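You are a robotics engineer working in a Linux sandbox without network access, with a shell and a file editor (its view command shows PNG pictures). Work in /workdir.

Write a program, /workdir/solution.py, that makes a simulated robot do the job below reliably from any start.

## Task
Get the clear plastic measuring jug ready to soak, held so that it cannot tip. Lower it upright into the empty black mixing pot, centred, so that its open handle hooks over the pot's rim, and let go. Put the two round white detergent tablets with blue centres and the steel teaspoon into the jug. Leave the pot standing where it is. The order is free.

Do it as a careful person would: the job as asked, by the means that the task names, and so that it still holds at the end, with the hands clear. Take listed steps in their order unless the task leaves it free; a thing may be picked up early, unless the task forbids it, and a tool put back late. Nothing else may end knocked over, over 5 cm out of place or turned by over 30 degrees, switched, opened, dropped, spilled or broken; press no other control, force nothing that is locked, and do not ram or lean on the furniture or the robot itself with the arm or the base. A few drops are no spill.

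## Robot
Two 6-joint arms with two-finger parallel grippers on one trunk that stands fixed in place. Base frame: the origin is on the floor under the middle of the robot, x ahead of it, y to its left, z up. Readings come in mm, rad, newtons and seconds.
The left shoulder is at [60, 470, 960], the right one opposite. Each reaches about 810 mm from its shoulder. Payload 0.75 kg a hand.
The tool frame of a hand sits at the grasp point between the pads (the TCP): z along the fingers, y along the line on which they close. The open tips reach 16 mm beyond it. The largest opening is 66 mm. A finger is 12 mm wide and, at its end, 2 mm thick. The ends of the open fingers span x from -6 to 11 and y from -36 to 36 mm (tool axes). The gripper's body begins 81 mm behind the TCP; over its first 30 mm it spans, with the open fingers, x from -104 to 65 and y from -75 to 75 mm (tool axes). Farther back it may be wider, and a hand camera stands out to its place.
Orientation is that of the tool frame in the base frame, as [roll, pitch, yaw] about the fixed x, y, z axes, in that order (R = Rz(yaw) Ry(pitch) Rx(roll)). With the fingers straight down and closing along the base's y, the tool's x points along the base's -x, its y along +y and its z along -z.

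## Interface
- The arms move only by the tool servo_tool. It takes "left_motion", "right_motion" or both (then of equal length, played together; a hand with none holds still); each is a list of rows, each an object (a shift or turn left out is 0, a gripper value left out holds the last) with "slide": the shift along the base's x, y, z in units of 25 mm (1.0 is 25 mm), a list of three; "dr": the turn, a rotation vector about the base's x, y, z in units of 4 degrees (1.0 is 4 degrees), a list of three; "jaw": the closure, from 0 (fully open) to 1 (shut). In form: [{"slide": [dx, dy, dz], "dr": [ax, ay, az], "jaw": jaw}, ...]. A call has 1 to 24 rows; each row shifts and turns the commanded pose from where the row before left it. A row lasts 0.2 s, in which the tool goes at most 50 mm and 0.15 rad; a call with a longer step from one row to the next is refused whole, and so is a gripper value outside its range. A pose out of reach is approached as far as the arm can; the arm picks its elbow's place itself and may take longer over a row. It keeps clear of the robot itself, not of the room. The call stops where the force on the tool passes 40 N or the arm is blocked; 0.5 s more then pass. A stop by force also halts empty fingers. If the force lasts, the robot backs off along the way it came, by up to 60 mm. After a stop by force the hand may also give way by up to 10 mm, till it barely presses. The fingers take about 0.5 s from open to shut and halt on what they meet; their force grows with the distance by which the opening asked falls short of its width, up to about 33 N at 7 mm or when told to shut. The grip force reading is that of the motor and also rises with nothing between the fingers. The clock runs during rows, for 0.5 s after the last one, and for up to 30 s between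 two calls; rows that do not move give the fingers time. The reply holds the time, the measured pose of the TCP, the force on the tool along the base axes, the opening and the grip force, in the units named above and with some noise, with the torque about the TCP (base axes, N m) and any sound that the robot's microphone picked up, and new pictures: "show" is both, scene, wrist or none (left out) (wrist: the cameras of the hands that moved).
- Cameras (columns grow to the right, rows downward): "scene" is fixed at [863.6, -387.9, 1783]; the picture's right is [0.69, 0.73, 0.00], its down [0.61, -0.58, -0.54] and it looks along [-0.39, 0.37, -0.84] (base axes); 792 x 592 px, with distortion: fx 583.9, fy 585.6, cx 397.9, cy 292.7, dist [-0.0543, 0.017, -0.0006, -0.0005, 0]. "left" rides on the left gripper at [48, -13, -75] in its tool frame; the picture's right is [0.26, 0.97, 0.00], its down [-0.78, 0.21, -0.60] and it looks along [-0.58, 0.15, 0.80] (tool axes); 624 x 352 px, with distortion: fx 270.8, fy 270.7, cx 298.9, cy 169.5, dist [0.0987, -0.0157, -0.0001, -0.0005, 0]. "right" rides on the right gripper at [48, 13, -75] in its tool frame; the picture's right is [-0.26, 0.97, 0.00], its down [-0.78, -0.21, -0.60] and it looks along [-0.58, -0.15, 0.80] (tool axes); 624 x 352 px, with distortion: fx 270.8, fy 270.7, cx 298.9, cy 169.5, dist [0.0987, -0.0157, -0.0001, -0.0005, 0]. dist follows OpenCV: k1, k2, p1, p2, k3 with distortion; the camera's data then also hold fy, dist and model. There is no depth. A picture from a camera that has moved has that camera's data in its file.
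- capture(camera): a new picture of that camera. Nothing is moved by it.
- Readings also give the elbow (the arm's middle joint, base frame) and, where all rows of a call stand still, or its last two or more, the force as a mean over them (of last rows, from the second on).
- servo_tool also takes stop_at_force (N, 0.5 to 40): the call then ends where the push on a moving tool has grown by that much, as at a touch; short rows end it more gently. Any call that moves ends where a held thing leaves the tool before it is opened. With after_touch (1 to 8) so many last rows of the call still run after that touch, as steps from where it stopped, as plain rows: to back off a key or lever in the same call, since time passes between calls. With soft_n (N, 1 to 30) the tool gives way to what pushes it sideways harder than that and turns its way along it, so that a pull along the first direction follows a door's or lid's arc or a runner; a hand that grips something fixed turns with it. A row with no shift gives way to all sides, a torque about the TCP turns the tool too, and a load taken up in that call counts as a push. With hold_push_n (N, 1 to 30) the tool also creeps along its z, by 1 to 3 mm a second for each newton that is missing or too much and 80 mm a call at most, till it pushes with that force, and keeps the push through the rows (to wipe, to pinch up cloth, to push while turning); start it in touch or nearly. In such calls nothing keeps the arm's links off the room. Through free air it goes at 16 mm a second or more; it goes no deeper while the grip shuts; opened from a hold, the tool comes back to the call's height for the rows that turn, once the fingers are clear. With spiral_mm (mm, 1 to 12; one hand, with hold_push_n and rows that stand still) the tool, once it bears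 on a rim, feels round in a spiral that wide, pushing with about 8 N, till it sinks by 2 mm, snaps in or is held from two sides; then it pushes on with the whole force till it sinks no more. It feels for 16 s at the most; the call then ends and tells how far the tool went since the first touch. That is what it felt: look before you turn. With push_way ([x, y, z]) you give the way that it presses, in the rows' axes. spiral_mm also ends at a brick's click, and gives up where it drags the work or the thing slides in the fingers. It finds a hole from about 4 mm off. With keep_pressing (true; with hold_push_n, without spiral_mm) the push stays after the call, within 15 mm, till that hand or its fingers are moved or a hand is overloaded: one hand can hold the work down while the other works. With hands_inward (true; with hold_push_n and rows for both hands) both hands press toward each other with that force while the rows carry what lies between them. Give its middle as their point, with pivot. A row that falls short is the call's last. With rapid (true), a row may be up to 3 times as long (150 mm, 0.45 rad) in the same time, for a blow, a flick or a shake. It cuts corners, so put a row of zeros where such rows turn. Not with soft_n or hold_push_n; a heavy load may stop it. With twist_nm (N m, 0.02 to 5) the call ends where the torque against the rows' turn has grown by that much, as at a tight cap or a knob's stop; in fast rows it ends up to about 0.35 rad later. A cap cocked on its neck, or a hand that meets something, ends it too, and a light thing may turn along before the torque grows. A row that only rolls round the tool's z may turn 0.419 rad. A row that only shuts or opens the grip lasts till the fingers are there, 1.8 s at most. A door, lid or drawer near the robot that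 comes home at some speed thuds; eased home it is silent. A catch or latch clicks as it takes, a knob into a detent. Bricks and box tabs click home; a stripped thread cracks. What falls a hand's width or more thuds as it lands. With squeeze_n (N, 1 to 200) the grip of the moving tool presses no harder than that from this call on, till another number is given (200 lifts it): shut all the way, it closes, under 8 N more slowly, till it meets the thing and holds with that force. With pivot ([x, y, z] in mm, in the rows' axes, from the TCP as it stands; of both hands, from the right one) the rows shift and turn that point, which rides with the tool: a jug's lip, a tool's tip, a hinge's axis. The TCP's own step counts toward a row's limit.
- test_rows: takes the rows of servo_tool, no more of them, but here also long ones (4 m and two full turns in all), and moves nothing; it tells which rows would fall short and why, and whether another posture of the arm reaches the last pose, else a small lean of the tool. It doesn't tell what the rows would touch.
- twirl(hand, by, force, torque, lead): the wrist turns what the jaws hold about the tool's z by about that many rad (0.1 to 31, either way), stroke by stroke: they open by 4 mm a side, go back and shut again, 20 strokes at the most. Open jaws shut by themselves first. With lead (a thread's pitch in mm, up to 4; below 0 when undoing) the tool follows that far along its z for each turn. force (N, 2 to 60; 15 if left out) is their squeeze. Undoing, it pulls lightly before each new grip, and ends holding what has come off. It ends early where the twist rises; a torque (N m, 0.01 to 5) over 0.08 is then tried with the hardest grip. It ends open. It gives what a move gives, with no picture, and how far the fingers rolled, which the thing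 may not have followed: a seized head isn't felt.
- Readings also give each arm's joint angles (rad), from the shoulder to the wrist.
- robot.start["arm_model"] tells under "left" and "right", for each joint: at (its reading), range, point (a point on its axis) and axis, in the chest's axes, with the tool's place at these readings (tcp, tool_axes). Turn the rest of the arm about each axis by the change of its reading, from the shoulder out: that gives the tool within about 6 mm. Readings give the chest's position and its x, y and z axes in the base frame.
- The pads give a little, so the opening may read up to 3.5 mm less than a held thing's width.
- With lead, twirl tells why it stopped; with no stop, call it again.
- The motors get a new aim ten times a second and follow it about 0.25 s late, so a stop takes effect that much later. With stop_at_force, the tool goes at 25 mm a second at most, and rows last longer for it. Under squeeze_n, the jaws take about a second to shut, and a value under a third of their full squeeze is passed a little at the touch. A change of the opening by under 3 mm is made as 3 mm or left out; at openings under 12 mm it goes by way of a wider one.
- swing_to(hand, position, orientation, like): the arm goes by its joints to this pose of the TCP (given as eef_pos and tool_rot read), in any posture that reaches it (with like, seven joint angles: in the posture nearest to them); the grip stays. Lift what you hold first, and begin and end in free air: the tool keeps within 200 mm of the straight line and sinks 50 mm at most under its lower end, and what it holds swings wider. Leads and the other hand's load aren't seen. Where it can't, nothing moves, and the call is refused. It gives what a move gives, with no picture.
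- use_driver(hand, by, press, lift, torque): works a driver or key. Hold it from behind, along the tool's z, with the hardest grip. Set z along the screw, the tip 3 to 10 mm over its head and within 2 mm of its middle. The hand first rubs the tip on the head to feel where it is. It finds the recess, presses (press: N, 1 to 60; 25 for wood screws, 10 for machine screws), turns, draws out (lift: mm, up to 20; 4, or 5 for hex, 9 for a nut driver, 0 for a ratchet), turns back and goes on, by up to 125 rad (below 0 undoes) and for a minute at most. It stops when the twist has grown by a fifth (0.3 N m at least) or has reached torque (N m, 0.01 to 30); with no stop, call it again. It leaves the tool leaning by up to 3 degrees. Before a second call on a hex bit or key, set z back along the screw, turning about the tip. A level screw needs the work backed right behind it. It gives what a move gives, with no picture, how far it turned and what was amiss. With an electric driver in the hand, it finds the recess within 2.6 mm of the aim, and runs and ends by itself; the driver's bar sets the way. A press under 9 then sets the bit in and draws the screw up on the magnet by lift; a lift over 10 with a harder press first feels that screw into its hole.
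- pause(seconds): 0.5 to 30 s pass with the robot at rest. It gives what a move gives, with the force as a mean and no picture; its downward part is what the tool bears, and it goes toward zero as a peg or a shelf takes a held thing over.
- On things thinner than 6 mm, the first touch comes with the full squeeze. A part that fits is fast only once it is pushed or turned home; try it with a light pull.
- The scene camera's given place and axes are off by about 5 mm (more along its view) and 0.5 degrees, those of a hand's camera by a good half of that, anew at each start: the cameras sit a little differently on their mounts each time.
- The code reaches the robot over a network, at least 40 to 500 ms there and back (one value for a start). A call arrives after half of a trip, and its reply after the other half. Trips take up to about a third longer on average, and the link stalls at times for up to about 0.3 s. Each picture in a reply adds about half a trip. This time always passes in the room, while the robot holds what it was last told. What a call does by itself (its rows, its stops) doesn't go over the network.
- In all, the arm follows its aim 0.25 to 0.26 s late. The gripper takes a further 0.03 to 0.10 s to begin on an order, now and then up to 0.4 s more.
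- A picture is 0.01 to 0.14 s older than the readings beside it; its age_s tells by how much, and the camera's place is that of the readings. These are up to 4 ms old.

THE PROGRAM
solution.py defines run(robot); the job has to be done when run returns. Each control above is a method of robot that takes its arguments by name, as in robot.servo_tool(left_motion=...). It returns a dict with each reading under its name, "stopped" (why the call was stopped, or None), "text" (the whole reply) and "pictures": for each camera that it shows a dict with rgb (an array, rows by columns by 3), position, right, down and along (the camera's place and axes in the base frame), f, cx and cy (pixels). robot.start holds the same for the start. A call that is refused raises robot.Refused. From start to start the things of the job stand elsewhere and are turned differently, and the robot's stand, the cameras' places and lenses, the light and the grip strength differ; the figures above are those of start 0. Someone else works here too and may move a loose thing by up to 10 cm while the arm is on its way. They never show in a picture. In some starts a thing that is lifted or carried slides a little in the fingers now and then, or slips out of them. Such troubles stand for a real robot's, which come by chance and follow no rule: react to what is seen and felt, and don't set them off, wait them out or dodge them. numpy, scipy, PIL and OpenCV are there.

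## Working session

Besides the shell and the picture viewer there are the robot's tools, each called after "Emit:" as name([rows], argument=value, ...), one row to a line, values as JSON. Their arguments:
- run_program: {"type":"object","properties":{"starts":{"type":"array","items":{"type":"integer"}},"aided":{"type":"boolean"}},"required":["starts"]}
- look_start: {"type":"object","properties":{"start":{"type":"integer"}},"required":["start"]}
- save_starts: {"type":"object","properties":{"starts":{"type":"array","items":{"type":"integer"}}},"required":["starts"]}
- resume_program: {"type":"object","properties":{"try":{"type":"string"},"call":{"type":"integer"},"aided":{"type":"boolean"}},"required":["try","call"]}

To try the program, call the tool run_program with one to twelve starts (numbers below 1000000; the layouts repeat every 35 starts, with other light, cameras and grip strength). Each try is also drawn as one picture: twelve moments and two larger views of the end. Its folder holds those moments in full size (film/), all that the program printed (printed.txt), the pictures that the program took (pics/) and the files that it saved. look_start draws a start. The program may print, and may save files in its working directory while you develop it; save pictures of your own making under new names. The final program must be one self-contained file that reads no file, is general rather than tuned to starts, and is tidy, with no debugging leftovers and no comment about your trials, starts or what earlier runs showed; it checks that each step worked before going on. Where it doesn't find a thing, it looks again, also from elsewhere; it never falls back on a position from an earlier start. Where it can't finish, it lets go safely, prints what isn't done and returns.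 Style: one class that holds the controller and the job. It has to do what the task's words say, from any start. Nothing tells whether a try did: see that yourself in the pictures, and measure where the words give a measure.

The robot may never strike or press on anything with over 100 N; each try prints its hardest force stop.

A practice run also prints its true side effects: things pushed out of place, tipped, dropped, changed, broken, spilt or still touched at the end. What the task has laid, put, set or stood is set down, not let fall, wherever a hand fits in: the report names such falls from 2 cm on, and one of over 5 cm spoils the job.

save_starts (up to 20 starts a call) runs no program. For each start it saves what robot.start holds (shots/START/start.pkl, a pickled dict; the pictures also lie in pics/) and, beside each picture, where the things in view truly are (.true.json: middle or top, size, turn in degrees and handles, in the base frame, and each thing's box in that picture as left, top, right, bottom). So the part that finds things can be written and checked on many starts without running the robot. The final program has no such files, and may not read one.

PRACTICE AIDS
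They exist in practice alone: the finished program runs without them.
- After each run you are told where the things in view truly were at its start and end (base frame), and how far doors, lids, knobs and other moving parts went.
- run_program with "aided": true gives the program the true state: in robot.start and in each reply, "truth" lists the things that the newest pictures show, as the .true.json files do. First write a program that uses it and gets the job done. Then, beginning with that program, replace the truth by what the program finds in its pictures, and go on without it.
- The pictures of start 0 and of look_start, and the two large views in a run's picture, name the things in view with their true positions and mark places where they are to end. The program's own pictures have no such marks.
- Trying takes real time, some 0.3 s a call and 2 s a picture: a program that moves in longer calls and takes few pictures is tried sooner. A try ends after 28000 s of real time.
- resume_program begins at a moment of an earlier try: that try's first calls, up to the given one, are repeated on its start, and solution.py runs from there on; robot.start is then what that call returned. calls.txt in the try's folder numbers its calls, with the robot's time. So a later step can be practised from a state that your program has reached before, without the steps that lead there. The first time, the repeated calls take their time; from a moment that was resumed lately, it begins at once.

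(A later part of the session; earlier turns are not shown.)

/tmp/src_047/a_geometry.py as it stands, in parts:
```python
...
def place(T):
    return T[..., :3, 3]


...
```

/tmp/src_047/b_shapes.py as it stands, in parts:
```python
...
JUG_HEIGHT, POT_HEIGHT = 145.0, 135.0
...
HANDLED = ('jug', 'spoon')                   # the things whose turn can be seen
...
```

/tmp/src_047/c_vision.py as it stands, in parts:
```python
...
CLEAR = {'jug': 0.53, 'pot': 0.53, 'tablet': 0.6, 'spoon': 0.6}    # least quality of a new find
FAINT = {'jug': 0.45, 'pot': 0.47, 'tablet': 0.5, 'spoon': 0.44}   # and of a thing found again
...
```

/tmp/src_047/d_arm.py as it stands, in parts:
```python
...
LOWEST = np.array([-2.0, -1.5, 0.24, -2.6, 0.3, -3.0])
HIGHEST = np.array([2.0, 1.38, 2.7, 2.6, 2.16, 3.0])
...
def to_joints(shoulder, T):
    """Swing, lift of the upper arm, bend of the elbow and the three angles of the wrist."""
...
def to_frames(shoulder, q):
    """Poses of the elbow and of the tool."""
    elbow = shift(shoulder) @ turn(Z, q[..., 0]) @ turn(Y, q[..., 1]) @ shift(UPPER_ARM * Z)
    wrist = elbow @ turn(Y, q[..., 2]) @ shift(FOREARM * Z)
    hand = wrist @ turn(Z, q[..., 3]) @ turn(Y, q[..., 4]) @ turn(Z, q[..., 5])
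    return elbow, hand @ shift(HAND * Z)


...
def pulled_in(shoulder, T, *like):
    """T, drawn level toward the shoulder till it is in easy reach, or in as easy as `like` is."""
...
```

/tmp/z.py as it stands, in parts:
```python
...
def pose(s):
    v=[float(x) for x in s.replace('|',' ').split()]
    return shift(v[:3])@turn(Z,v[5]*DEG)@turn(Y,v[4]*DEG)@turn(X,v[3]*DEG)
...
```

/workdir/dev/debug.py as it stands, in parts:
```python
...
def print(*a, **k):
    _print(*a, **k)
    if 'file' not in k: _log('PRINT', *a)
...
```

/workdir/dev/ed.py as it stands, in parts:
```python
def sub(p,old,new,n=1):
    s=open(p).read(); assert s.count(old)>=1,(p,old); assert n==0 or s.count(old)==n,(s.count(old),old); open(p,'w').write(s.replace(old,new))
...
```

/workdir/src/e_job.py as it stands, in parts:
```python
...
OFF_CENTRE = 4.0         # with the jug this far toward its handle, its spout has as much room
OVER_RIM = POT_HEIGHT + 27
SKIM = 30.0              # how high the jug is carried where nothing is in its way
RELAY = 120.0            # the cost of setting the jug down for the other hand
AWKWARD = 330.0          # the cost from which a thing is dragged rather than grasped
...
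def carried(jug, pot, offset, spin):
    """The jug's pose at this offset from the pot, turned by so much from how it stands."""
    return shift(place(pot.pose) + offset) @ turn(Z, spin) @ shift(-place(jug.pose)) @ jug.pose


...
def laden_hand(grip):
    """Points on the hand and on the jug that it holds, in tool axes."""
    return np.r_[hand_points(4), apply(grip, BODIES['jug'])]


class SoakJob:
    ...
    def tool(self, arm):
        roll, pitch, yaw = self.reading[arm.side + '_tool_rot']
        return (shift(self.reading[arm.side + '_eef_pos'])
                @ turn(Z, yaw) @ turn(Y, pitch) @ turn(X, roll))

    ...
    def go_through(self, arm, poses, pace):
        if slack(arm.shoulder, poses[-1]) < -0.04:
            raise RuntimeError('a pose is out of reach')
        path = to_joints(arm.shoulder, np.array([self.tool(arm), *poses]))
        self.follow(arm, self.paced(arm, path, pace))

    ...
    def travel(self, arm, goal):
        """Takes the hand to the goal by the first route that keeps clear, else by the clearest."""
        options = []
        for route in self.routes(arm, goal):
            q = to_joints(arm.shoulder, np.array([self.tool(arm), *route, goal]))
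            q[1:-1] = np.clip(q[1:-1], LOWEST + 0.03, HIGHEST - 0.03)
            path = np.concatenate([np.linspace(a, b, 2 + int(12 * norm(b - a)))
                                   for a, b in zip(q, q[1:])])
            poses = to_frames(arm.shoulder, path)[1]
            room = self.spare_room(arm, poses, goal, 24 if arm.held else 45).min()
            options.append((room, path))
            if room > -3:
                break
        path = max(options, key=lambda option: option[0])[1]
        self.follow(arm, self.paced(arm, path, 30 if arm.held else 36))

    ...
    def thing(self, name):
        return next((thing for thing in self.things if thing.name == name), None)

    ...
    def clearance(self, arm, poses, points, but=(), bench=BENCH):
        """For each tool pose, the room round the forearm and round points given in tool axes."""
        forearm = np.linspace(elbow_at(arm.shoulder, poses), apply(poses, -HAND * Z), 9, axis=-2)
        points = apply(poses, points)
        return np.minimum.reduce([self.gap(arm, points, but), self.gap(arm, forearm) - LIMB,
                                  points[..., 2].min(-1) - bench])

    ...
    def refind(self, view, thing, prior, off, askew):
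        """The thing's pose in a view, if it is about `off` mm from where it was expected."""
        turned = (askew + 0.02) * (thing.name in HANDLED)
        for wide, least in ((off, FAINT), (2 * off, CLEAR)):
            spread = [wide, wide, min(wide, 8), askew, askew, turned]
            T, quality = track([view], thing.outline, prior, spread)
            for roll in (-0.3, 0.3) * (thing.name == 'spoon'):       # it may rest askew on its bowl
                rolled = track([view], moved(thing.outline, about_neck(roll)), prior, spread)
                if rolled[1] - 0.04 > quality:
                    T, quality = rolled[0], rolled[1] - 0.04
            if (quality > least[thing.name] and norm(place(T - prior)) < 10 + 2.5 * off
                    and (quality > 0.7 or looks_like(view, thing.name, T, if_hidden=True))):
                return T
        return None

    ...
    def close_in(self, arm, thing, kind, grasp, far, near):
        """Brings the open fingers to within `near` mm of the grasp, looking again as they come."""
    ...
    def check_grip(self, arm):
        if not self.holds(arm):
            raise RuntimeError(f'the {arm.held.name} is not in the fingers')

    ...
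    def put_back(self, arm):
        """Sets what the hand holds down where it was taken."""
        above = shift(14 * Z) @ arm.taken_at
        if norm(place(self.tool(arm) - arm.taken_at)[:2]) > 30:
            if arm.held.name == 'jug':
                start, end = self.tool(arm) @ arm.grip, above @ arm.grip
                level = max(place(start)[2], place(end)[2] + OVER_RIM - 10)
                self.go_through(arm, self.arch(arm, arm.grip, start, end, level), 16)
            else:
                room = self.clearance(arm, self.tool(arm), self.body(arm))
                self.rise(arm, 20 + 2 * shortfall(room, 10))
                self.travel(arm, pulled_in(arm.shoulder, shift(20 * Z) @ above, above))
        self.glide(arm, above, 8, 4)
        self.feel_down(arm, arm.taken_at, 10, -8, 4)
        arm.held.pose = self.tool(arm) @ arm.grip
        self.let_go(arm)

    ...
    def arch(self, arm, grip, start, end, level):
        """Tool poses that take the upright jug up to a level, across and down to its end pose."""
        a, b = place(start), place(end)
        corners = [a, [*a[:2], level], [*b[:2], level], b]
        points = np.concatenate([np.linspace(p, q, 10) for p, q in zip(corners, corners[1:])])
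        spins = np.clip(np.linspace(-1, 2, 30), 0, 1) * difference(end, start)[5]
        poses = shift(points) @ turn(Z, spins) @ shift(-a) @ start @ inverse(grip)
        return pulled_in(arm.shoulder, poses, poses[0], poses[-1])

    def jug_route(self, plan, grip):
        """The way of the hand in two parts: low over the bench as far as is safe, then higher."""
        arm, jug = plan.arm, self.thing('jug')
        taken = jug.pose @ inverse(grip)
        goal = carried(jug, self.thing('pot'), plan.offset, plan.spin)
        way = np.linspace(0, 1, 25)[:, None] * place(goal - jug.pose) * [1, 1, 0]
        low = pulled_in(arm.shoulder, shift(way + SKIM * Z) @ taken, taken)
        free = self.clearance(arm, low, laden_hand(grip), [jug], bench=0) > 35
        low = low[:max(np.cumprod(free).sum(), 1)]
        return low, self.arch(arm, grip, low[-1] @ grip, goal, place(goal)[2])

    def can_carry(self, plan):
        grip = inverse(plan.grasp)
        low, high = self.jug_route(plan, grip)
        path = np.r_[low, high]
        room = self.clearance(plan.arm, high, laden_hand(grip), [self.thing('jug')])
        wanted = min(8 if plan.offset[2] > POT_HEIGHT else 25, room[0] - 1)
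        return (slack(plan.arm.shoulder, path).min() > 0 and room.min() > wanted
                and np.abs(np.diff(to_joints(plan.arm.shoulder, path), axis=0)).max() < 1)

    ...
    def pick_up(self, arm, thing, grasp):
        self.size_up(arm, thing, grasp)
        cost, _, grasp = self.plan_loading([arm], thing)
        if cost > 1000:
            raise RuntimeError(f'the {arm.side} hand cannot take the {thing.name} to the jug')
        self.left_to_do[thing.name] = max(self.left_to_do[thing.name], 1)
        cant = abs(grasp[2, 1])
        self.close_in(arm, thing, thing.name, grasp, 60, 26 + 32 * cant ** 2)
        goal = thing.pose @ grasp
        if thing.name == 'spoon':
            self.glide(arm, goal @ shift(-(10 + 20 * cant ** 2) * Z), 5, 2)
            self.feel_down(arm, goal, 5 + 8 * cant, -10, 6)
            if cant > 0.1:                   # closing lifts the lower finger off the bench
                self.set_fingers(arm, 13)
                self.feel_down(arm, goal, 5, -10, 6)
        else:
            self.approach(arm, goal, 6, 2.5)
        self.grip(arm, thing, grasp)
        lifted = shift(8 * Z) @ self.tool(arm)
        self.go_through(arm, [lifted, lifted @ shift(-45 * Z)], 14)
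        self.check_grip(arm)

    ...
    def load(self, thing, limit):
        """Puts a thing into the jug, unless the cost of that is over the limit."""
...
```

```bash
cd /workdir && cat src/d_arm.py
```

```text
# ---------------------------------------------------------------- arm and hand

UPPER_ARM, FOREARM, HAND = 305.9, 300.0, 199.7
LIMB = 48.0                                  # half the thickness of the forearm
REACH = 572.0                                # how far the wrist goes from the shoulder with ease
STRAIGHT = 0.85                              # with less bend in the elbow, friction reads as force
LOWEST = np.array([-2.0, -1.5, 0.24, -2.6, 0.3, -3.0])
HIGHEST = np.array([2.0, 1.38, 2.7, 2.6, 2.16, 3.0])
SAG = np.array([0, -10, -10, 0, 6, 0]) / 1000        # how far the joints trail their aim at rest
FRICTION = np.array([2, 16, 7, 4, 5, 3]) / 1000      # and how much more when they move
TIP = np.array([3.3, 0, 16])                 # midway between the fingertips, in tool axes
RAIL = grid([-38, 0, 38], range(-75, 76, 25), [-81, -105])      # the two bars of the gripper's body
HOUSING = grid([-104, -82, -60], [-28, 0, 28], [-81, -120])


def attitude(azimuth, tilt, roll):
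    """Fingers tilted from straight down toward the azimuth; at no roll the camera is beneath."""
    return turn(Z, azimuth) @ turn(Y, -np.asarray(tilt)) @ np.diag([-1.0, 1, -1, 1]) @ turn(Z, roll)


def to_joints(shoulder, T):
    """Swing, lift of the upper arm, bend of the elbow and the three angles of the wrist."""
    wrist = apply(T, -HAND * Z) - shoulder
    d = np.clip(norm(wrist), 50, UPPER_ARM + FOREARM - 1e-3)
    lift = (np.arctan2(norm(wrist[..., :2]), wrist[..., 2])
            - np.arccos((UPPER_ARM ** 2 + d * d - FOREARM ** 2) / (2 * UPPER_ARM * d)))
    bend = np.arccos((d * d - UPPER_ARM ** 2 - FOREARM ** 2) / (2 * UPPER_ARM * FOREARM))
    M = turn(Y, -lift - bend) @ turn(Z, -heading(wrist)) @ T
    return np.stack([heading(wrist), lift, bend, heading(M[..., 2]), lean(M),
                     np.arctan2(M[..., 2, 1], -M[..., 2, 0])], -1)


def to_frames(shoulder, q):
    """Poses of the elbow and of the tool."""
    elbow = shift(shoulder) @ turn(Z, q[..., 0]) @ turn(Y, q[..., 1]) @ shift(UPPER_ARM * Z)
    wrist = elbow @ turn(Y, q[..., 2]) @ shift(FOREARM * Z)
    hand = wrist @ turn(Z, q[..., 3]) @ turn(Y, q[..., 4]) @ turn(Z, q[..., 5])
    return elbow, hand @ shift(HAND * Z)


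def elbow_at(shoulder, T):
    return place(to_frames(shoulder, to_joints(shoulder, T))[0])


def slack(shoulder, T):
    """How far the joints are from their limits at T; below zero if it cannot be reached."""
    q = to_joints(shoulder, T)
    return np.minimum(q - LOWEST, HIGHEST - q).min(-1)


def pulled_in(shoulder, T, *like):
    """T, drawn level toward the shoulder till it is in easy reach, or in as easy as `like` is."""
    reach = max([REACH] + [norm(apply(other, -HAND * Z) - shoulder) + 3 for other in like])
    wrist = apply(T, -HAND * Z) - shoulder
    level = wrist * [1, 1, 0]
    excess = norm(level) - np.sqrt(np.maximum(min(reach, 600) ** 2 - wrist[..., 2] ** 2, 1e4))
    return shift(-unit(level) * np.maximum(excess, 0)[..., None]) @ T


def finger_parts(opening):
    """Corners of the convex parts of both fingers, in tool axes."""
    blade = [[8, 0, 16], [-2, 0, 16], [8, 3, 16], [20, 26, -40], [-21, 5, -40], [-21, 26, -40],
             [-27, 6, -58], [22, 32, -56]]
    root = [[31, 4, -48], [27, 27, -50], [33, 4, -62], [28, 30, -62], [0, 6, -62], [0, 6, -48]]
    return [(part + opening / 2 * Y) * [1, side, 1] for part in (blade, root) for side in (-1, 1)]


def hand_points(opening):
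    """Points spread over the fingers, the gripper's body and the camera, in tool axes."""
    z = np.linspace(16, -74, 13)
    x_low, x_high, y_low, y_high = (np.interp(-z, [-16, 40, 55], ends) for ends in (
        [-1.4, -22, -33], [8, 20, 33], [0, 5.7, 5], [3, 26, 32]))
    fingers = [np.c_[x, side * (y + opening / 2), z]
               for x in (x_low, x_high) for y in (y_low, y_high) for side in (-1, 1)]
    return np.concatenate([*fingers, RAIL, HOUSING, grid([45, 65], [-32, 0, 32], [-66, -95]),
                           *(44 * circle(8) - back * Z for back in (130, 165, HAND))])


def rod_gap(points, a, b):
    """Distance of points from the line between a and b."""
    share = np.clip(dot(points - a, b - a) / dot(b - a, b - a), 0, 1)
    return norm(points - a - share * (b - a))


def drum_gap(points, foot, radius, height, taper):
    """Distance of points from an upright drum that narrows downward; below zero inside it."""
    over = points[..., 2] - foot[2] - height
    out = norm(points[..., :2] - foot[:2]) - radius - taper * np.minimum(over, 0)
    return np.hypot(np.maximum(out, 0), np.maximum(over, 0)) + np.minimum(np.maximum(out, over), 0)


DRUMS = {                                    # x, radius and height of drums that hold each thing
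    'pot': [(0, 79, POT_HEIGHT)],
    'jug': [(0, 60, JUG_HEIGHT), (-50, 22, JUG_HEIGHT), (82, 20, 138)],
    'tablet': [(0, 20, 17)],
    'spoon': [(55, 16, 11), (38, 15, 11), (10, 6, 13), (-15, 6, 10), (-40, 6, 6), (-63, 7, 6)],
}
BODIES = {                                   # points that stand for each thing when it is held
    'jug': np.r_[50 * circle(12), 56 * circle(8) + 90 * Z, HANDLE[::2] + 5 * X],
    'tablet': np.r_[20 * circle(8), 20 * circle(8) + 16 * Z],
    'spoon': np.r_[spoon_middle(np.linspace(-70, 70, 11)), [[47, 15, 8], [47, -15, 8]]],
}
OPENING = {'jug': 40, 'handle': 28, 'tablet': 64, 'spoon': 26, 'press': 0}   # as the hand comes
HELD_OPENING = {'jug': (1.0, 14), 'tablet': (12, 44), 'spoon': (0.5, 16)}


def lies(thing):
    return lean(thing.pose) > 1


def drums(thing):
    """Foot, radius and height of upright drums that hold a thing."""
    if lies(thing):
        middles = apply(thing.pose, [[0, 0, 40], [0, 0, 105], [85, 0, 85]])
        return zip(middles, (66, 72, 55), (58, 62, 25))
    return [(apply(thing.pose, x * X), radius, height) for x, radius, height in DRUMS[thing.name]]


def rim_grasps():
    """Tool poses, in the jug's frame, that pinch its wall with the camera on top.

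    The fingers go no deeper than their lower edges can follow the curve of the wall.
    """
    angle, side, tilt, depth = grid(range(0, 360, 6), [-1, 1], range(24, 58, 3), [13, 25]).T
    off_spout = np.abs(angle - 6 * side - 180) > 44
    angle, tilt = angle * DEG, tilt * DEG
    corner, slope = 4.7 * np.sin(tilt), np.tan(tilt + 20 * DEG)
    depth = np.clip(46 / slope - corner, 12, depth)
    ahead = np.minimum(0.375 * (depth + corner) * slope, 19)
    tip = np.stack([-ahead ** 2 / 232, side * ahead, -depth], -1)
    poses = (turn(Z, angle) @ shift([58.5, 0, JUG_HEIGHT]) @ turn(Y, 3.8 * DEG) @ shift(tip)
             @ attitude(side * np.pi / 2, tilt, np.pi) @ shift(-TIP))
    return np.unique(poses[off_spout], axis=0)


def handle_grasps():
    """Tool poses, in the jug's frame, that pinch its handle from one side, clear of its wall."""
    side, cant, azimuth, tilt, roll = grid([-90, 90], range(-16, 17, 8), [-90, 90], range(0, 58, 6),
                                           [0, 180]).T * DEG
    poses = (shift([95, 0, 75]) @ turn(Z, cant) @ turn(X, side) @ attitude(azimuth, tilt, roll)
             @ shift(-TIP))
    points = apply(poses, hand_points(OPENING['handle']))
    return poses[drum_gap(points, 0 * Z, 59, JUG_HEIGHT, 0.067).min(-1) > 4]


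def tablet_grasps():
    """Tool poses that take a tablet by its sides, just past its middle or else short of it."""
    short, azimuth, tilt, roll = grid([0, 1], range(0, 360, 10), range(0, 58, 3), [0, 180]).T
    tip = np.where(short[:, None], [-3, 0, 8], np.outer(5 * np.sin(tilt * DEG), X) + 6 * Z)
    poses = turn(Z, azimuth * DEG) @ shift(tip) @ attitude(0, tilt * DEG, roll * DEG) @ shift(-TIP)
    return poses[tilt >= 36 * short]


def spoon_grasps():
    """Tool poses that pinch the spoon's neck by its edges, with the fingertips on the bench."""
    cant, azimuth, tilt, roll = grid(range(-45, 46, 3), [0, 180], range(0, 46, 5), [0, 180]).T * DEG
    R = turn(X, cant) @ attitude(azimuth, tilt, roll)
    neck = spoon_middle(np.where(azimuth == 0, -12 + 20 * np.abs(cant), 6))
    lowest = apply(R, grid([-4.7, 4.7], [-6, 6], [0]))[..., 2].min(-1)
    bite = (neck[:, 2] + lowest) / -R[:, 2, 2]
    return shift(neck) @ R @ shift(bite[:, None] * Z - TIP)


def spoon_presses():
    """Tool poses in which the shut fingertips rest on the spoon's bowl or on its handle."""
    x, azimuth, tilt, roll = grid([47, -52], range(0, 360, 10), range(0, 55, 6), [0, 180]).T
    tip = np.c_[x, 0 * x, 3 + 4.7 * np.sin(tilt * DEG)]
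    return shift(tip) @ attitude(azimuth * DEG, tilt * DEG, roll * DEG) @ shift(-TIP)


def mouth_floor(points, margin=11):
    """The lowest height that points may take when they are lowered into or beside the jug."""
    r = norm(points[..., :2]) + margin
    return np.where(r < 57, np.maximum(36, (r - 48) * JUG_HEIGHT / 9),
                    np.where(r < 103 + 2 * margin, JUG_HEIGHT + margin, 20))


def shortfall(value, wanted):
    return np.maximum(wanted - value, 0)


def strain(shoulder, *poses):
    """The cost of taking all these poses; 1000 or more if one is out of reach."""
    q = np.array([to_joints(shoulder, T) for T in poses])
    room, bend = np.minimum(q - LOWEST, HIGHEST - q).min((0, -1)), q[..., 2].min(0)
    return (300 * shortfall(room, 0.35) ** 2 + 1000 * (room < 0.02)
            + 300 * shortfall(bend, STRAIGHT) ** 2 + 500 * shortfall(bend, 0.58))


GRASPS = {'jug': rim_grasps(), 'handle': handle_grasps(), 'tablet': tablet_grasps(),
          'spoon': spoon_grasps(), 'press': spoon_presses()}
```

```bash
cd /workdir && sed -n 1,125p src/b_shapes.py | grep -v '^$' | cut -c1-120 | sed -n 20,125p; grep -n "def track" -A32 src/c_vision.py
```

```text
    rows[:, 6:9] = np.reshape(wide, (-1, 1)) * Y
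    rows[:, 9:12] = np.reshape(thick, (-1, 1)) * np.cross(rows[:, 3:6], Y)
    other = rows.copy()
    other[:, 3:6] *= -1
    return np.r_[rows, other]
def cone(low, high, count):
    """Flanks of a cone between two pairs of radius and height."""
    radius, height = np.linspace(low, high, count).T
    return tube(np.outer(height, Z), radius, radius)
def moved(outline, T):
    turned = (outline[:, :15].reshape(-1, 3) @ T[:3, :3].T).reshape(-1, 15)
    return np.c_[turned[:, :3] + place(T), turned[:, 3:], outline[:, 15]]
def jug_rim(spout=11.8, weight=1.0):
    """The jug stands on its origin, with the spout toward -x and the handle toward +x."""
    off = np.abs(heading(-circle(56)))[:, None]
    bulge = spout * np.clip(1 - (np.hypot(off, 0.08) - 0.08) / 0.66, 0, 1) ** 2.3
    return ring(58.9 + bulge, JUG_HEIGHT, 56, weight)
def jug_wall(low):
    """The jug's outline from this height up to near its rim."""
    flanks = cone(*((49.9 + 0.067 * z, z) for z in (max(low, 8), 118)), 10)
    return flanks if low > 0 else np.r_[ring(48.6, 1, 32), flanks]
def pot_outline(density):
    return np.r_[ring(78.4, POT_HEIGHT, 20 * density), ring(71.2, POT_HEIGHT, 20 * density),
                 ring(60.6, 0, 18 * density, solid=True),
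                 cone((61.8, 10), (74.5, 115), 5 * density)]
def spoon_middle(x):
    """The middle line of the spoon, whose bowl lies toward +x."""
    z = np.interp(x, [-70, -52, -38, -15, 10, 24, 30], [4.3, 1.5, 2.6, 8, 11.8, 11, 8])
    return np.stack([x, 0 * x, z], -1)
def spoon_outline():
    c = circle(30)
    bowl = loop(np.c_[47.4 + 21.8 * c[:, 0], 14.5 * c[:, 1] * (1 - 0.09 * c[:, 0]), [8.2] * 30])
    x = np.linspace(-67, 19, 18)
    return np.r_[bowl[c[:, 0] > -0.98], edge([[-70, y, 4.3] for y in (-2, 0, 2)]),
                 tube(spoon_middle(x), np.interp(x, [-66, -45, -15, 10], [5, 4.4, 2.5, 1.4]), 1)]
def about_neck(angle):
    """A roll of the spoon that leaves its neck in place."""
    return shift(10 * Z) @ turn(X, angle) @ shift(-10 * Z)
def finger_outline(opening):
    along = np.linspace(0.06, 0.7, 10)[:, None]
    front, back = np.array([8, 0, 16.2]), np.array([-1.4, 0, 16.2])
    lines = [(front + 3.1 * Y) * (1 - along) + along * [19.7, 26, -40],
             back * (1 - along) + along * [-21.9, 5.7, -40],
             front + (back - front) * np.linspace(0.2, 0.8, 6)[:, None]]
    return np.concatenate([edge((line + opening / 2 * Y) * [1, side, 1])
                           for line in lines for side in (-1, 1)])
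JUG_HEIGHT, POT_HEIGHT = 145.0, 135.0
HANDLE = np.array([[x, 0, 132] for x in (63, 68, 74, 79)]
                  + [[84, 0, 131], [90.5, 0, 127], [94.4, 0, 120]]
                  + [[95, 0, z] for z in np.linspace(113, 37, 8)])
HANDLED = ('jug', 'spoon')                   # the things whose turn can be seen
ROUND_JUG = np.r_[jug_rim(0), jug_wall(0)]
JUG_TOP = np.r_[jug_rim(), tube(HANDLE, 10.4, 4.8)]
PLAIN_TABLET = np.r_[ring(19.4, 15, 32), ring(19, 2, 32, 0.6, solid=True),
                     cone((19.5, 5), (19.5, 11), 3)]
OUTLINES = {
    'jug': np.r_[JUG_TOP, jug_wall(0)],
    'pot': pot_outline(2),
    'tablet': np.r_[PLAIN_TABLET, ring(8.2, 16.6, 24)],
    'spoon': spoon_outline(),
}
UPTURNED = {                                 # as they may lie after a fall
    'tablet': PLAIN_TABLET,
    'spoon': moved(spoon_outline(), shift(13.5 * Z) @ turn(Y, 4 * DEG) @ turn(X, np.pi)),
}
# Seen edge on, the rings of a lying jug would match any straight line, so they count for less.
LYING_JUG = np.r_[jug_rim(weight=0.35), ring(48.6, 1, 32, 0.6), tube(HANDLE, 10.4, 4.8),
                  jug_wall(8)]
LYING = [shift([-72, 0, 50]) @ turn(Y, 86 * DEG) @ turn(Z, side * 63 * DEG)
         for side in (-1, 1)]                # poses of the jug on its side, resting on its handle
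def jug_outside(height):
    """What shows of the jug's outline when its base is at this height in the pot."""
    return np.r_[JUG_TOP, jug_wall(min(POT_HEIGHT - height - 16 * (height < 120), 100))]
133:def track(views, outline, prior, spread):
134-    """The best fit near the prior pose; spread holds six standard deviations."""
135-    spread = np.array(spread, float)
136-    middle = shift(outline[:, :3].mean(0))
137-    outline = np.c_[outline[:, :3] - place(middle), outline[:, 3:]]
138-    prior = prior @ middle
139-    draw = np.random.default_rng(0).normal
140-    nudges = draw(size=(5000, 6)) * spread
141-    for narrowing in (0.35, 0.15, 0.07, 0.03):
142-        merit = np.mean([support(view, outline, prior, nudges) for view in views], 0)
143-        merit -= 0.002 * norm(nudges / (spread + 1e-9)) ** 2
144-        best = nudges[np.argsort(-merit)[:40]]
145-        nudges = np.r_[best, np.repeat(best, 40, 0) + draw(size=(1600, 6)) * spread * narrowing]
146-    T, quality = max((fit(views, outline, prior, spread, nudged(prior, d))
147-                      for d in best[[0, 8, 30]]), key=lambda result: result[1])
148-    return T @ inverse(middle), quality
149-
150-
151-def peaks(score, count, apart):
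152-    """Indices of the highest local maxima of a map."""
153-    top = np.argwhere(score == cv2.dilate(score, np.ones((apart, apart), np.uint8)))
154-    return top[np.argsort(-score[tuple(top.T)])[:count]]
155-
156-
157-def tall_spots(view, outline, area=WORKSPACE):
158-    """Likely poses on the bench for a tall round thing."""
159-    step, tile = 4, 20
160-    xs, ys = (np.arange(low, high, step * tile) + step * tile / 2 for low, high in area)
161-    offsets = (np.arange(tile) - tile / 2) * step
162-    nudges = np.c_[grid(offsets, offsets), np.zeros((tile * tile, 4))]
163-    score = np.block([[support(view, outline, shift([x, y, BENCH]), nudges).reshape(tile, tile)
164-                       for y in ys] for x in xs])
165-    return [shift([*(np.min(area, 1) + step * index), BENCH]) for index in peaks(score, 4, 9)]
```

```bash
cd /workdir && for r in 028_start128 044_start308; do n=$(grep -n "> grip" runs/$r/log.txt | head -1 | cut -d: -f1); sed -n "$((n-2)),$((n+32))p" runs/$r/log.txt | grep -v "look\|track\|set_fing" | cut -c1-190; echo; done; cat dev/resumed.py; cat dev/fake.py | head -60
```

```text
  15.2 c9     > glide left [470.0 128.3 987.3 | -169.1 -53.1 -85.1] 6 2
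  22.9 c16      at [0.5 0.2 2.2] [-0.  -0.2 -0.1] lag [ -3.1   0.3 -12.1  -0.2   1.2   0.3] F [ 4.5  0.8 13.6] w 40.2
  22.9 c16    > grip left jug [-2.2 -55.9 140.2 | -172.6 -56.9 -12.2]
  24.2 c17        width 9.4 grip 33.1
  30.8 c19    > post_watcher right pot 
  32.0 c20        width 65.9 grip 0.1
  32.0 c20      > travel right [431.9 -229.0 1146.7 | -171.8 13.8 -70.7]
  36.4 c21        at [0.4 0.3 0.2] [0.6 0.6 0.2] lag [-0.3 -0.2 -0.1 -0.4 -0.4 -0.1] F [-12.9  -8.6  -9.8] w 65.9
  36.4 c21    > lower_jug left  
  36.4 c21      > jug_from_pot  [-1.7 12.4 136.9 | 1.6 5.2 -79.7] 15
  36.4 c23        => jug in pot [-7.3 -15.9 134.3 | 0.9 -4.9 -81.2]
  36.4 c23      > glide left [383.1 -62.6 1147.5 | -174.6 -46.7 -90.6] 7 2
  45.1 c28        at [  2.7  -0.7 -16.1] [0.9 0.9 0.7] lag [-1.8  0.   1.4 -1.7 -0.1  0.1] F [ 17.1 -20.7   8.7] w 6.2
  45.1 c28      > jug_from_pot  [0.8 -1.8 138.6 | -0.7 1.1 -80.5] 4
  45.1 c30        => jug in pot [0.4 -2.7 136.8 | -0.4 1.1 -81.3]
  45.1 c30      > glide left [384.6 -62.1 1138.7 | -175.1 -46.8 -89.6] 7 2
  50.7 c33        at [ 0.5 -0.2  1.8] [-0.  -0.4 -0.1] lag [-2.5  3.  13.5 -2.4 -1.1  0.1] F [-0.5 -0.2 -9.1] w 6.2
  50.7 c33      > jug_from_pot  [2.0 -4.3 146.1 | 0.3 -0.1 -81.4] 4

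  20.8 c11    > glide left [619.9 167.0 1003.1 | 173.4 -57.4 -71.3] 6 2
  22.9 c12      at [-0.3  0.8 -0.6] [0.2 0.2 0.6] lag [ 1.   0.3  2.5 -1.1 -0.6  0.1] F [-23.4   6.8  -1.7] w 39.9
  22.9 c12    > grip left jug [50.3 25.7 138.5 | 172.9 -56.6 -53.4]
  24.3 c13        width 7.3 grip 27.0
  31.0 c15    > post_watcher right pot 
  32.3 c16        width 66.0 grip 0.1
  32.3 c16      > travel right [262.7 -85.5 1161.1 | -180.0 16.0 -143.7]
  35.9 c17        at [ 1.4 -2.2 -2.8] [0.1 0.9 0. ] lag [ 1.8  2.9 -5.1 -0.6 -0.  -0.1] F [ -6.5 -14.8 -11.3] w 66.0
  35.9 c17    > lower_jug left  
  35.9 c17      > jug_from_pot  [1.2 1.2 151.3 | 0.9 0.4 -6.9] 15
  35.9 c19        => jug in pot [21.0 -6.9 145.4 | -0.8 -6.2 -3.8]
  35.9 c19      > glide left [477.4 15.3 1156.7 | 165.6 -51.4 -50.5] 7 2
  41.6 c21        at [0.2 0.5 0.4] [ 0.1  0.1 -0. ] lag [-1.1  2.4 12.4 -2.1 -1.3  0.4] F [-1.3  0.3 -9.7] w 5.9
  41.6 c21      > jug_from_pot  [4.0 0.8 155.5 | 0.1 0.1 0.1] 4
  41.6 c23        => jug in pot [5.4 2.0 152.8 | 0.3 -0.7 1.3]
  41.6 c23      > glide left [477.7 14.7 1147.4 | 164.5 -51.0 -49.7] 7 2
  47.6 c26        at [-0.4 -0.3  0.7] [-0.2  0.1  0. ] lag [-0.6  2.3 10.8 -2.  -1.2  0.5] F [ 16.8 -14.5   6.8] w 5.9
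  47.6 c26      > jug_from_pot  [3.3 -0.8 144.9 | -0.2 0.1 1.3] 4


# ======== DEV ONLY: goes on from a moment of an earlier try
_init0 = SoakJob.__init__
def _init(self, robot):
    now = dict(robot.servo_tool(left_motion=[{'jaw': 0}] * 3, right_motion=[{'jaw': 0}] * 3))
    now['pictures'] = {n: robot.capture(camera=n)['pictures'][n] for n in ('left', 'right', 'scene')}
    now['arm_model'] = {s: {'point': [None, [60, y, 0]]} for s, y in (('left', 470), ('right', -470))}
    robot.start = now
    _init0(self, robot)
    for arm in self.arms: arm.aim = self.aim_for(arm, self.joints(arm))
    vars(self).update(_STATE)
SoakJob.__init__ = _init
_STATE = {}
"""kinematic fake robot with truth vision: checks planners + true clearances. usage: fake.py a b [seed]"""
import sys,time,pickle,json,glob
exec(''.join(open(f).read() for f in sorted(glob.glob('/workdir/src/[a-e]_*.py'))))
np.set_printoptions(precision=1,suppress=True,linewidth=200)
SAG=np.zeros(6); FRICTION=np.zeros(6)
def truth(t):
    a=t['yaw']*DEG; c=np.array(t['centre'][:2]+[860.])
    if 'jug' in t['name']: c-=14*np.array([np.cos(a),np.sin(a),0])
    return shift(c)@turn(Z,a*('jug' in t['name'] or 'spoon' in t['name']))
def tilt(T): return np.degrees(np.arccos(min(1,-T[2,2])))
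def box_gap(P,B,half):
    d=np.abs(apply(inverse(B),P))-half; return (norm(np.maximum(d,0))+np.minimum(d.max(-1),0)).min()
class Fake(SoakJob):
    def __init__(s,i,seed=None):
        st=pickle.load(open(f'/workdir/shots/{i}/start.pkl','rb')); tt=json.load(open(f'/workdir/shots/{i}/pics/000_scene.true.json'))['things']
        super().__init__(SimpleNamespace(start=st,Refused=KeyError)); s.reading=dict(st,text=''); s.out=''; s.worst={}; s.phase=''
        s.world=[found(n,OUTLINES[n],truth(t),1) for n in('pot','jug','tablet','spoon') for t in tt if n in t['name'] and 'size' in t]
        c=next(t for t in tt if 'tablet' in t['name'] and t.get('yaw')==45); s.box=(shift([c['centre'][0]+297,c['centre'][1]+240,935.])@turn(Z,45*DEG),np.array([182,138,75]))
        if seed is not None:
            r=np.random.default_rng(seed*100+i)
            for _ in range(200):
                th=s.world[r.integers(len(s.world))]; a=r.uniform(0,6.28); T=shift(r.uniform(40,100)*np.array([np.cos(a),np.sin(a),0]))@th.pose
                P=np.concatenate([apply(T,circle(8)*rad+x*X+5*Z) for x,rad,h in DRUMS[th.name]]); s.things=s.world
                q=apply(inverse(s.box[0]),P) if s.box else None
                if s.gap(s.arms[0],P,[th])>12 and (not s.box or (box_gap(P,*s.box)>15 and s.on_bench(P))): th.pose=T; s.out+=f'[{th.name}>{place(T)[:2].round()}] '; break
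    def on_bench(s,P):
        q=apply(inverse(s.box[0]),P); return (q[:,0]>-568).all() and (q[:,1]<435).all()
    def send(s,arm,rows,**o):
        T=s.tool(arm)
        for r in rows:
            if 'jaw' in r:
                w=66*(1-r['jaw']); s.reading[arm.side+'_width']=w if w>0 else {'jug':3.8,'tablet':38.,'spoon':5.}[s.target.name]
            if 'slide' in r:
                T=nudged(T,np.r_[np.array(r['slide'])*25,np.array(r['dr'])*4*DEG])
                hp=hand_points(s.opening(arm)); skip=[t for t in s.things if t is getattr(s,'target',None) or (s.phase=='in' and t.name in('jug','pot'))]
                g={'things':s.clearance(arm,T,hp,skip,bench=0),'slack':100*slack(arm.shoulder,T),'bend':100*to_joints(arm.shoulder,T)[2],'body-bench':apply(T,hp[hp[:,2]<-50])[:,2].min()-860}
                if s.box: g['carcass']=box_gap(apply(T,s.body(arm)),*s.box)
                for k,v in g.items():
                    if sys._getframe(3).f_code.co_name!='park' and v<s.worst.get(k,(1e9,))[0]: s.worst[k]=(v,sys._getframe(2).f_code.co_name+'/'+sys._getframe(3).f_code.co_name+'/'+getattr(getattr(s,'target',None),'name',''))
        s.reading[arm.side+'_eef_pos']=place(T); s.reading[arm.side+'_tool_rot']=Rotation.from_matrix(T[:3,:3]).as_euler('xyz')
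    def look(s,v=None): return None
    def survey(s,needed):
        for a in s.arms: s.park(a); a.pot=None
        s.things=[t for t in s.world if not getattr(t,'gone',0)]; jug,pot=s.thing('jug'),s.thing('pot'); s.target=None; s.pot_afar=pot.pose
        if s.midst is None: s.midst=np.mean([place(t.pose) for t in s.small_things()],0)
        if norm(place(jug.pose-pot.pose))<50: s.seat=inverse(pot.pose)@jug.pose
    def refind(s,view,thing,prior,off,askew): return thing.pose
    def refind_stack(s,view,off,askew): return s.thing('pot').pose,1
    def look_at_load(s,arm): return None
    def jug_from_pot(s,c,e,off): return e
    def feel_down(s,arm,goal,h,l,f): s.glide(arm,shift((-10 if h<0 else 0)*Z)@goal,5,2)
    def size_up(s,arm,thing,g): s.target=thing; super().size_up(arm,thing,g)
    def grip(s,arm,thing,g):
        super().grip(arm,thing,g); s.out+=f"| {thing.name[:3]} {arm.side[0]} t{tilt(g):.0f}"+(f" c{np.degrees(np.arcsin(abs(g[2,1]))):.0f}" if thing.name=='spoon' else '')+' '
    def draw_in(s,th):
        s.press=None; r=super().draw_in(th)
        if r: th.pose=shift(s.dragged)@th.pose; s.out+=f'| drag {th.name[:3]} {s.press} '
        return r
    def plan_drag(s,arms,th,drag):
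        r=super().plan_drag(arms,th,drag); s.dragged=drag
```

```bash
cd /workdir && sed -n 350,373p runs/048_start302/log.txt | cut -c1-170; python3 dev/crop.py /tmp/v.png 2 420 runs/048_start302/d164.jpg runs/048_start302/d166.jpg; grep -n "FAINT =\|CLEAR =\|WORKSPACE =" src/*.py; grep -n "def looks_like" -A32 src/c_vision.py; python3 -c "
import pickle;s=pickle.load(open('shots/0/start.pkl','rb'));print(s['arm_model']['left']['range'])"
```

```text
 308.6 c161 > pick_up right spoon [11.9 -0.0 13.9 | 180.0 -35.0 180.0]
 308.6 c161   > size_up right spoon [11.9 -0.0 13.9 | 180.0 -35.0 180.0]
 308.6 c161     > go_and_look right  220 [645.8 -436.3 871.8 | 180.0 -35.0 -44.0] 
 308.6 c161       > set_fingers right 66
 311.2 c162         width 65.8 grip 0.1
 311.2 c162       > travel right [618.8 -431.5 985.5 | 180.0 -40.0 -42.0]
 315.1 c163         at [-1.   0.4  5. ] [ 0.8  0.1 -0.3] lag [ 1.3  1.8  0.6  0.6 -1.5  0.8] F [4.6 1.8 7.6] w 65.8
 315.1 c163       > look right
 315.1 c164     track spoon d164 q=0.53 [634.8 -451.6 857.5 | 0.1 -0.5 130.7] moved [-19.6  -7.   -0.4] [ 0.3  0.4 -5.3]
 315.1 c164     track o67 d164 q=0.53 [633.0 -451.3 860.5 | 0.5 -0.4 130.0] moved [-21.4  -6.8   2.6] [-0.1  0.6 -6.1]
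 315.1 c164     track o67 d164 q=0.55 [621.2 -436.4 858.5 | 0.3 -0.4 133.6] moved [-33.2   8.2   0.6] [ 0.1  0.5 -2.4]
 315.1 c164   > plan_loading  spoon
 315.1 c164   > close_in right spoon spoon [11.9 -0.0 13.9 | 180.0 -35.0 180.0] 60 26.0
 315.1 c164     > travel right [605.0 -416.8 920.9 | 179.9 -34.5 -49.2]
 318.3 c165       at [-2.1 -1.2  0.4] [0.5 0.3 0. ] lag [ 2.8  2.6  0.3  0.2 -1.7  0.8] F [ 0.8 -0.1  6. ] w 65.8
 318.3 c165     > look right
 318.3 c166     track spoon d166 q=0.51 [622.1 -440.2 859.3 | -0.0 -0.5 130.7] moved [-12.7  11.4   1.8] [ 0.  -0.1 -0. ]
 318.3 c166     track o67 d166 q=0.50 [621.2 -440.3 857.6 | 0.5 -0.5 129.5] moved [-13.6  11.3   0.1] [-0.3  0.3 -1.1]
 318.3 c166     track o67 d166 q=0.52 [621.7 -439.4 859.1 | 0.0 -0.3 133.5] moved [-13.1  12.1   1.6] [-0.1 -0.2  2.8]
 318.3 c166     track spoon d166 q=0.54 [619.8 -438.9 866.6 | 0.1 -0.7 131.1] moved [-15.1  12.7   9.1] [0.1 0.1 0.4]
 318.3 c166     track o67 d166 q=0.50 [621.5 -439.5 853.3 | 0.3 -0.3 128.8] moved [-13.4  12.1  -4.2] [-0.3  0.1 -1.9]
 318.3 c166     track o67 d166 q=0.52 [621.4 -438.8 858.0 | -0.1 -0.3 133.4] moved [-13.5  12.8   0.5] [-0.1 -0.2  2.7]
 318.3 c166 PRINT Trouble: the spoon is not where it was
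 318.3 c166 > make_safe
src/a_geometry.py:17:WORKSPACE = ((250, 830), (-500, 500))        # x and y that the hands can serve
src/c_vision.py:6:CLEAR = {'jug': 0.53, 'pot': 0.53, 'tablet': 0.6, 'spoon': 0.6}    # least quality of a new find
src/c_vision.py:7:FAINT = {'jug': 0.45, 'pot': 0.47, 'tablet': 0.5, 'spoon': 0.44}   # and of a thing found again
202:def looks_like(view, name, T, if_hidden=False):
203-    """Whether the colours at T suit the thing: white for a tablet, shiny grey for the spoon."""
204-    def tones(points):
205-        where = pixels(view, project(view, apply(T, points)))
206-        return view.tones[where][view.free[where] > 0]
207-
208-    c = circle(16)
209-    if name == 'tablet':
210-        inner, outer = tones(np.r_[12 * c, 15 * c] + 15 * Z), tones(34 * c)
211-    elif name == 'spoon':
212-        inner = tones(np.r_[c * [8, 5, 0], c * [16, 10, 0]] + [47, 0, 8])
213-        outer = tones(c * [90, 30, 0])
214-    else:
215-        return True
216-    if len(inner) < 12 or len(outer) < 3 or unit(view.eye - place(T))[2] < 0.35:
217-        return if_hidden
218-    paler = np.median(inner[:, 1]) - np.percentile(outer[:, 1], 25)
219-    if name == 'tablet':
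220-        return paler > 0.12 and np.median(inner[:, 0]) > np.median(outer[:, 0]) + 0.05
221-    return 0.03 < paler < 0.28 and np.ptp(inner[:, 0]) > 0.35
222-
223-
224-def found(name, outline, T, quality):
225-    return SimpleNamespace(name=name, outline=outline, pose=T, quality=quality)
226-
227-
228-def clearest_first(things):
229-    return sorted((thing for thing in things if thing.quality > CLEAR[thing.name]),
230-                  key=lambda thing: -thing.quality)
231-
232-
233-def search(view, name, fallen=False, last=None):
234-    """The things of this name that stand on the bench. Less proof will do where one was last."""
[[-3.05433, 3.05433], [-1.81514, 1.22173], [0.0, 0.0], [0.03491, 3.10669], [-3.05433, 3.05433], [-1.8326, 2.19911], [-3.05433, 3.05433]]
```

View /tmp/v.png

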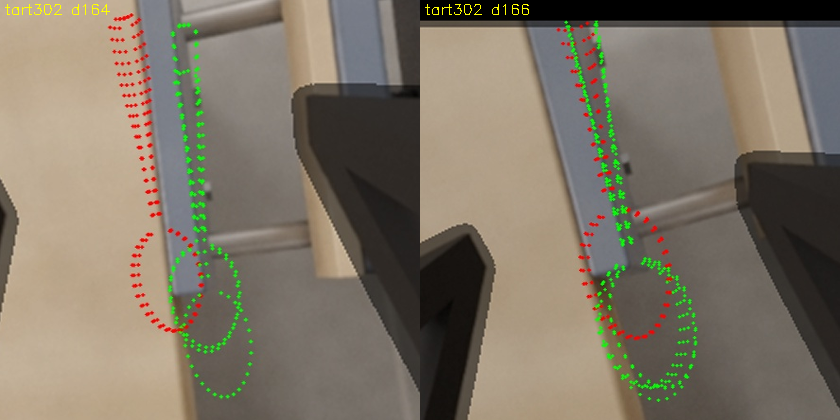

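```bash
cd /workdir && cp -r src /tmp/src_048 && python3 - <<'E'
import sys; sys.path.insert(0,'dev')
from ed import *
sub(J,'''        turned = (askew + 0.02) * (thing.name in HANDLED)
        for wide, least in ((off, FAINT), (2 * off, CLEAR)):
''','''        turned = (askew + 0.02) * (thing.name in HANDLED)
        expected = self.left_to_do.get(thing.name, 1)        # what went into the jug is not
        for wide, least in ((off, FAINT if expected else CLEAR), (2 * off, CLEAR)):
''')
sub(J,'''        self.left_to_do[thing.name] = max(self.left_to_do[thing.name], 1)
        cant = abs(grasp[2, 1])
        self.close_in(arm, thing, thing.name, grasp, 60, 26 + 32 * cant ** 2)
''','''        cant = abs(grasp[2, 1])
        self.close_in(arm, thing, thing.name, grasp, 60, 26 + 32 * cant ** 2)
        self.left_to_do[thing.name] = max(self.left_to_do[thing.name], 1)
''')
sub(J,'''OVER_RIM = POT_HEIGHT + 27
''','''OVER_RIM = POT_HEIGHT + 27
HEADROOM = 25.0          # the jug crosses the rim higher still, as it may hang low in the fingers
''')
sub(A,'''def finger_parts(opening):''','''def within_limits(shoulder, T):
    """T, or the pose near it that the joints' ranges allow."""
    return to_frames(shoulder, np.clip(to_joints(shoulder, T), LOWEST + 0.03, HIGHEST - 0.03))[1]


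def finger_parts(opening):''')
sub(J,'''            q = to_joints(arm.shoulder, np.array([self.tool(arm), *route, goal]))
            q[1:-1] = np.clip(q[1:-1], LOWEST + 0.03, HIGHEST - 0.03)
''','''            route = within_limits(arm.shoulder, np.array(route))
            q = to_joints(arm.shoulder, np.array([self.tool(arm), *route, goal]))
''')
sub(J,'''                level = max(place(start)[2], place(end)[2] + OVER_RIM - 10)
                self.go_through(arm, self.arch(arm, arm.grip, start, end, level), 16)
''','''                level = max(place(start)[2], place(end)[2] + OVER_RIM + HEADROOM)
                self.carry(arm, *self.arch(arm, arm.grip, start, end, level))
''')
sub(J,'''        """Tool poses that take the upright jug up to a level, across and down to its end pose."""''',
'''        """Three legs of tool poses that take the jug up to a level, across and down to its end."""''')
sub(J,'''        return pulled_in(arm.shoulder, poses, poses[0], poses[-1])

    def jug_route(self, plan, grip):
        """The way of the hand in two parts: low over the bench as far as is safe, then higher."""
''','''        return np.split(pulled_in(arm.shoulder, poses, poses[0], poses[-1]), 3)

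    def carry(self, arm, *legs):
        """Takes the jug along. At the end of each leg the hand makes up for how far it sags."""
        for leg in legs:
            self.go_through(arm, within_limits(arm.shoulder, leg), 16)
            self.check_grip(arm)

    def jug_route(self, plan, grip, higher=0):
        """The legs of the hand's way: low over the bench as far as is safe, then up and across."""
''')
sub(J,'''        return low, self.arch(arm, grip, low[-1] @ grip, goal, place(goal)[2])
''','''        up, across, _ = self.arch(arm, grip, low[-1] @ grip, goal, place(goal)[2] + higher)
        return low, up, across
''')
sub(J,'''        low, high = self.jug_route(plan, grip)
        path = np.r_[low, high]
        room = self.clearance(plan.arm, high, laden_hand(grip), [self.thing('jug')])
''','''        low, up, across = self.jug_route(plan, grip)
        end = carried(self.thing('jug'), self.thing('pot'), plan.offset, plan.spin) @ plan.grasp
        path = np.r_[low, up, across, [end]]
        room = self.clearance(plan.arm, path[len(low):], laden_hand(grip), [self.thing('jug')])
''')
E
grep -n "stages = \[72" -A20 src/e_job.py
```

```text
727:        stages = [72, SEAT[1] + 11]
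728-        if self.seat is None:
729-            low, high = self.jug_route(plan, arm.grip)
730-            arm.taken_at = shift(-SKIM * Z) @ low[-1]
731-            self.go_through(arm, np.r_[low, high], 16)
732-            if plan.offset[2] < POT_HEIGHT:  # it is set down for the other hand to take it on
733-                arm.taken_at = shift(-SKIM * Z) @ high[-1]
734-                return self.make_safe()
735-            stages = [POT_HEIGHT + 20, POT_HEIGHT + 9, 108] + stages
736-        else:
737-            self.rise(arm, 20)
738-        self.lowerings, self.left_at = self.lowerings + 1, None
739-        jug.pose = self.tool(arm) @ arm.grip
740-        over = carried(jug, pot, OVER_RIM * Z, 0) @ inverse(arm.grip)
741-        self.post_watcher(self.other(arm), pot, [over, shift(-POT_HEIGHT * Z) @ over])
742-        cameras = [SimpleNamespace(arm=viewer, pot=self.pot_afar, off=15)
743-                   for viewer in (None, self.other(arm))]
744-        self.lower_jug(arm, cameras, stages)
745-        seen = self.sight_jug(arm, cameras, 4)
746-        if lean(seen) > 2 * DEG:             # the fingers weigh on the rim and rock the jug
747-            self.glide(arm, shift(55 * lean(seen) * Z) @ self.tool(arm), 5, 1.5)
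```

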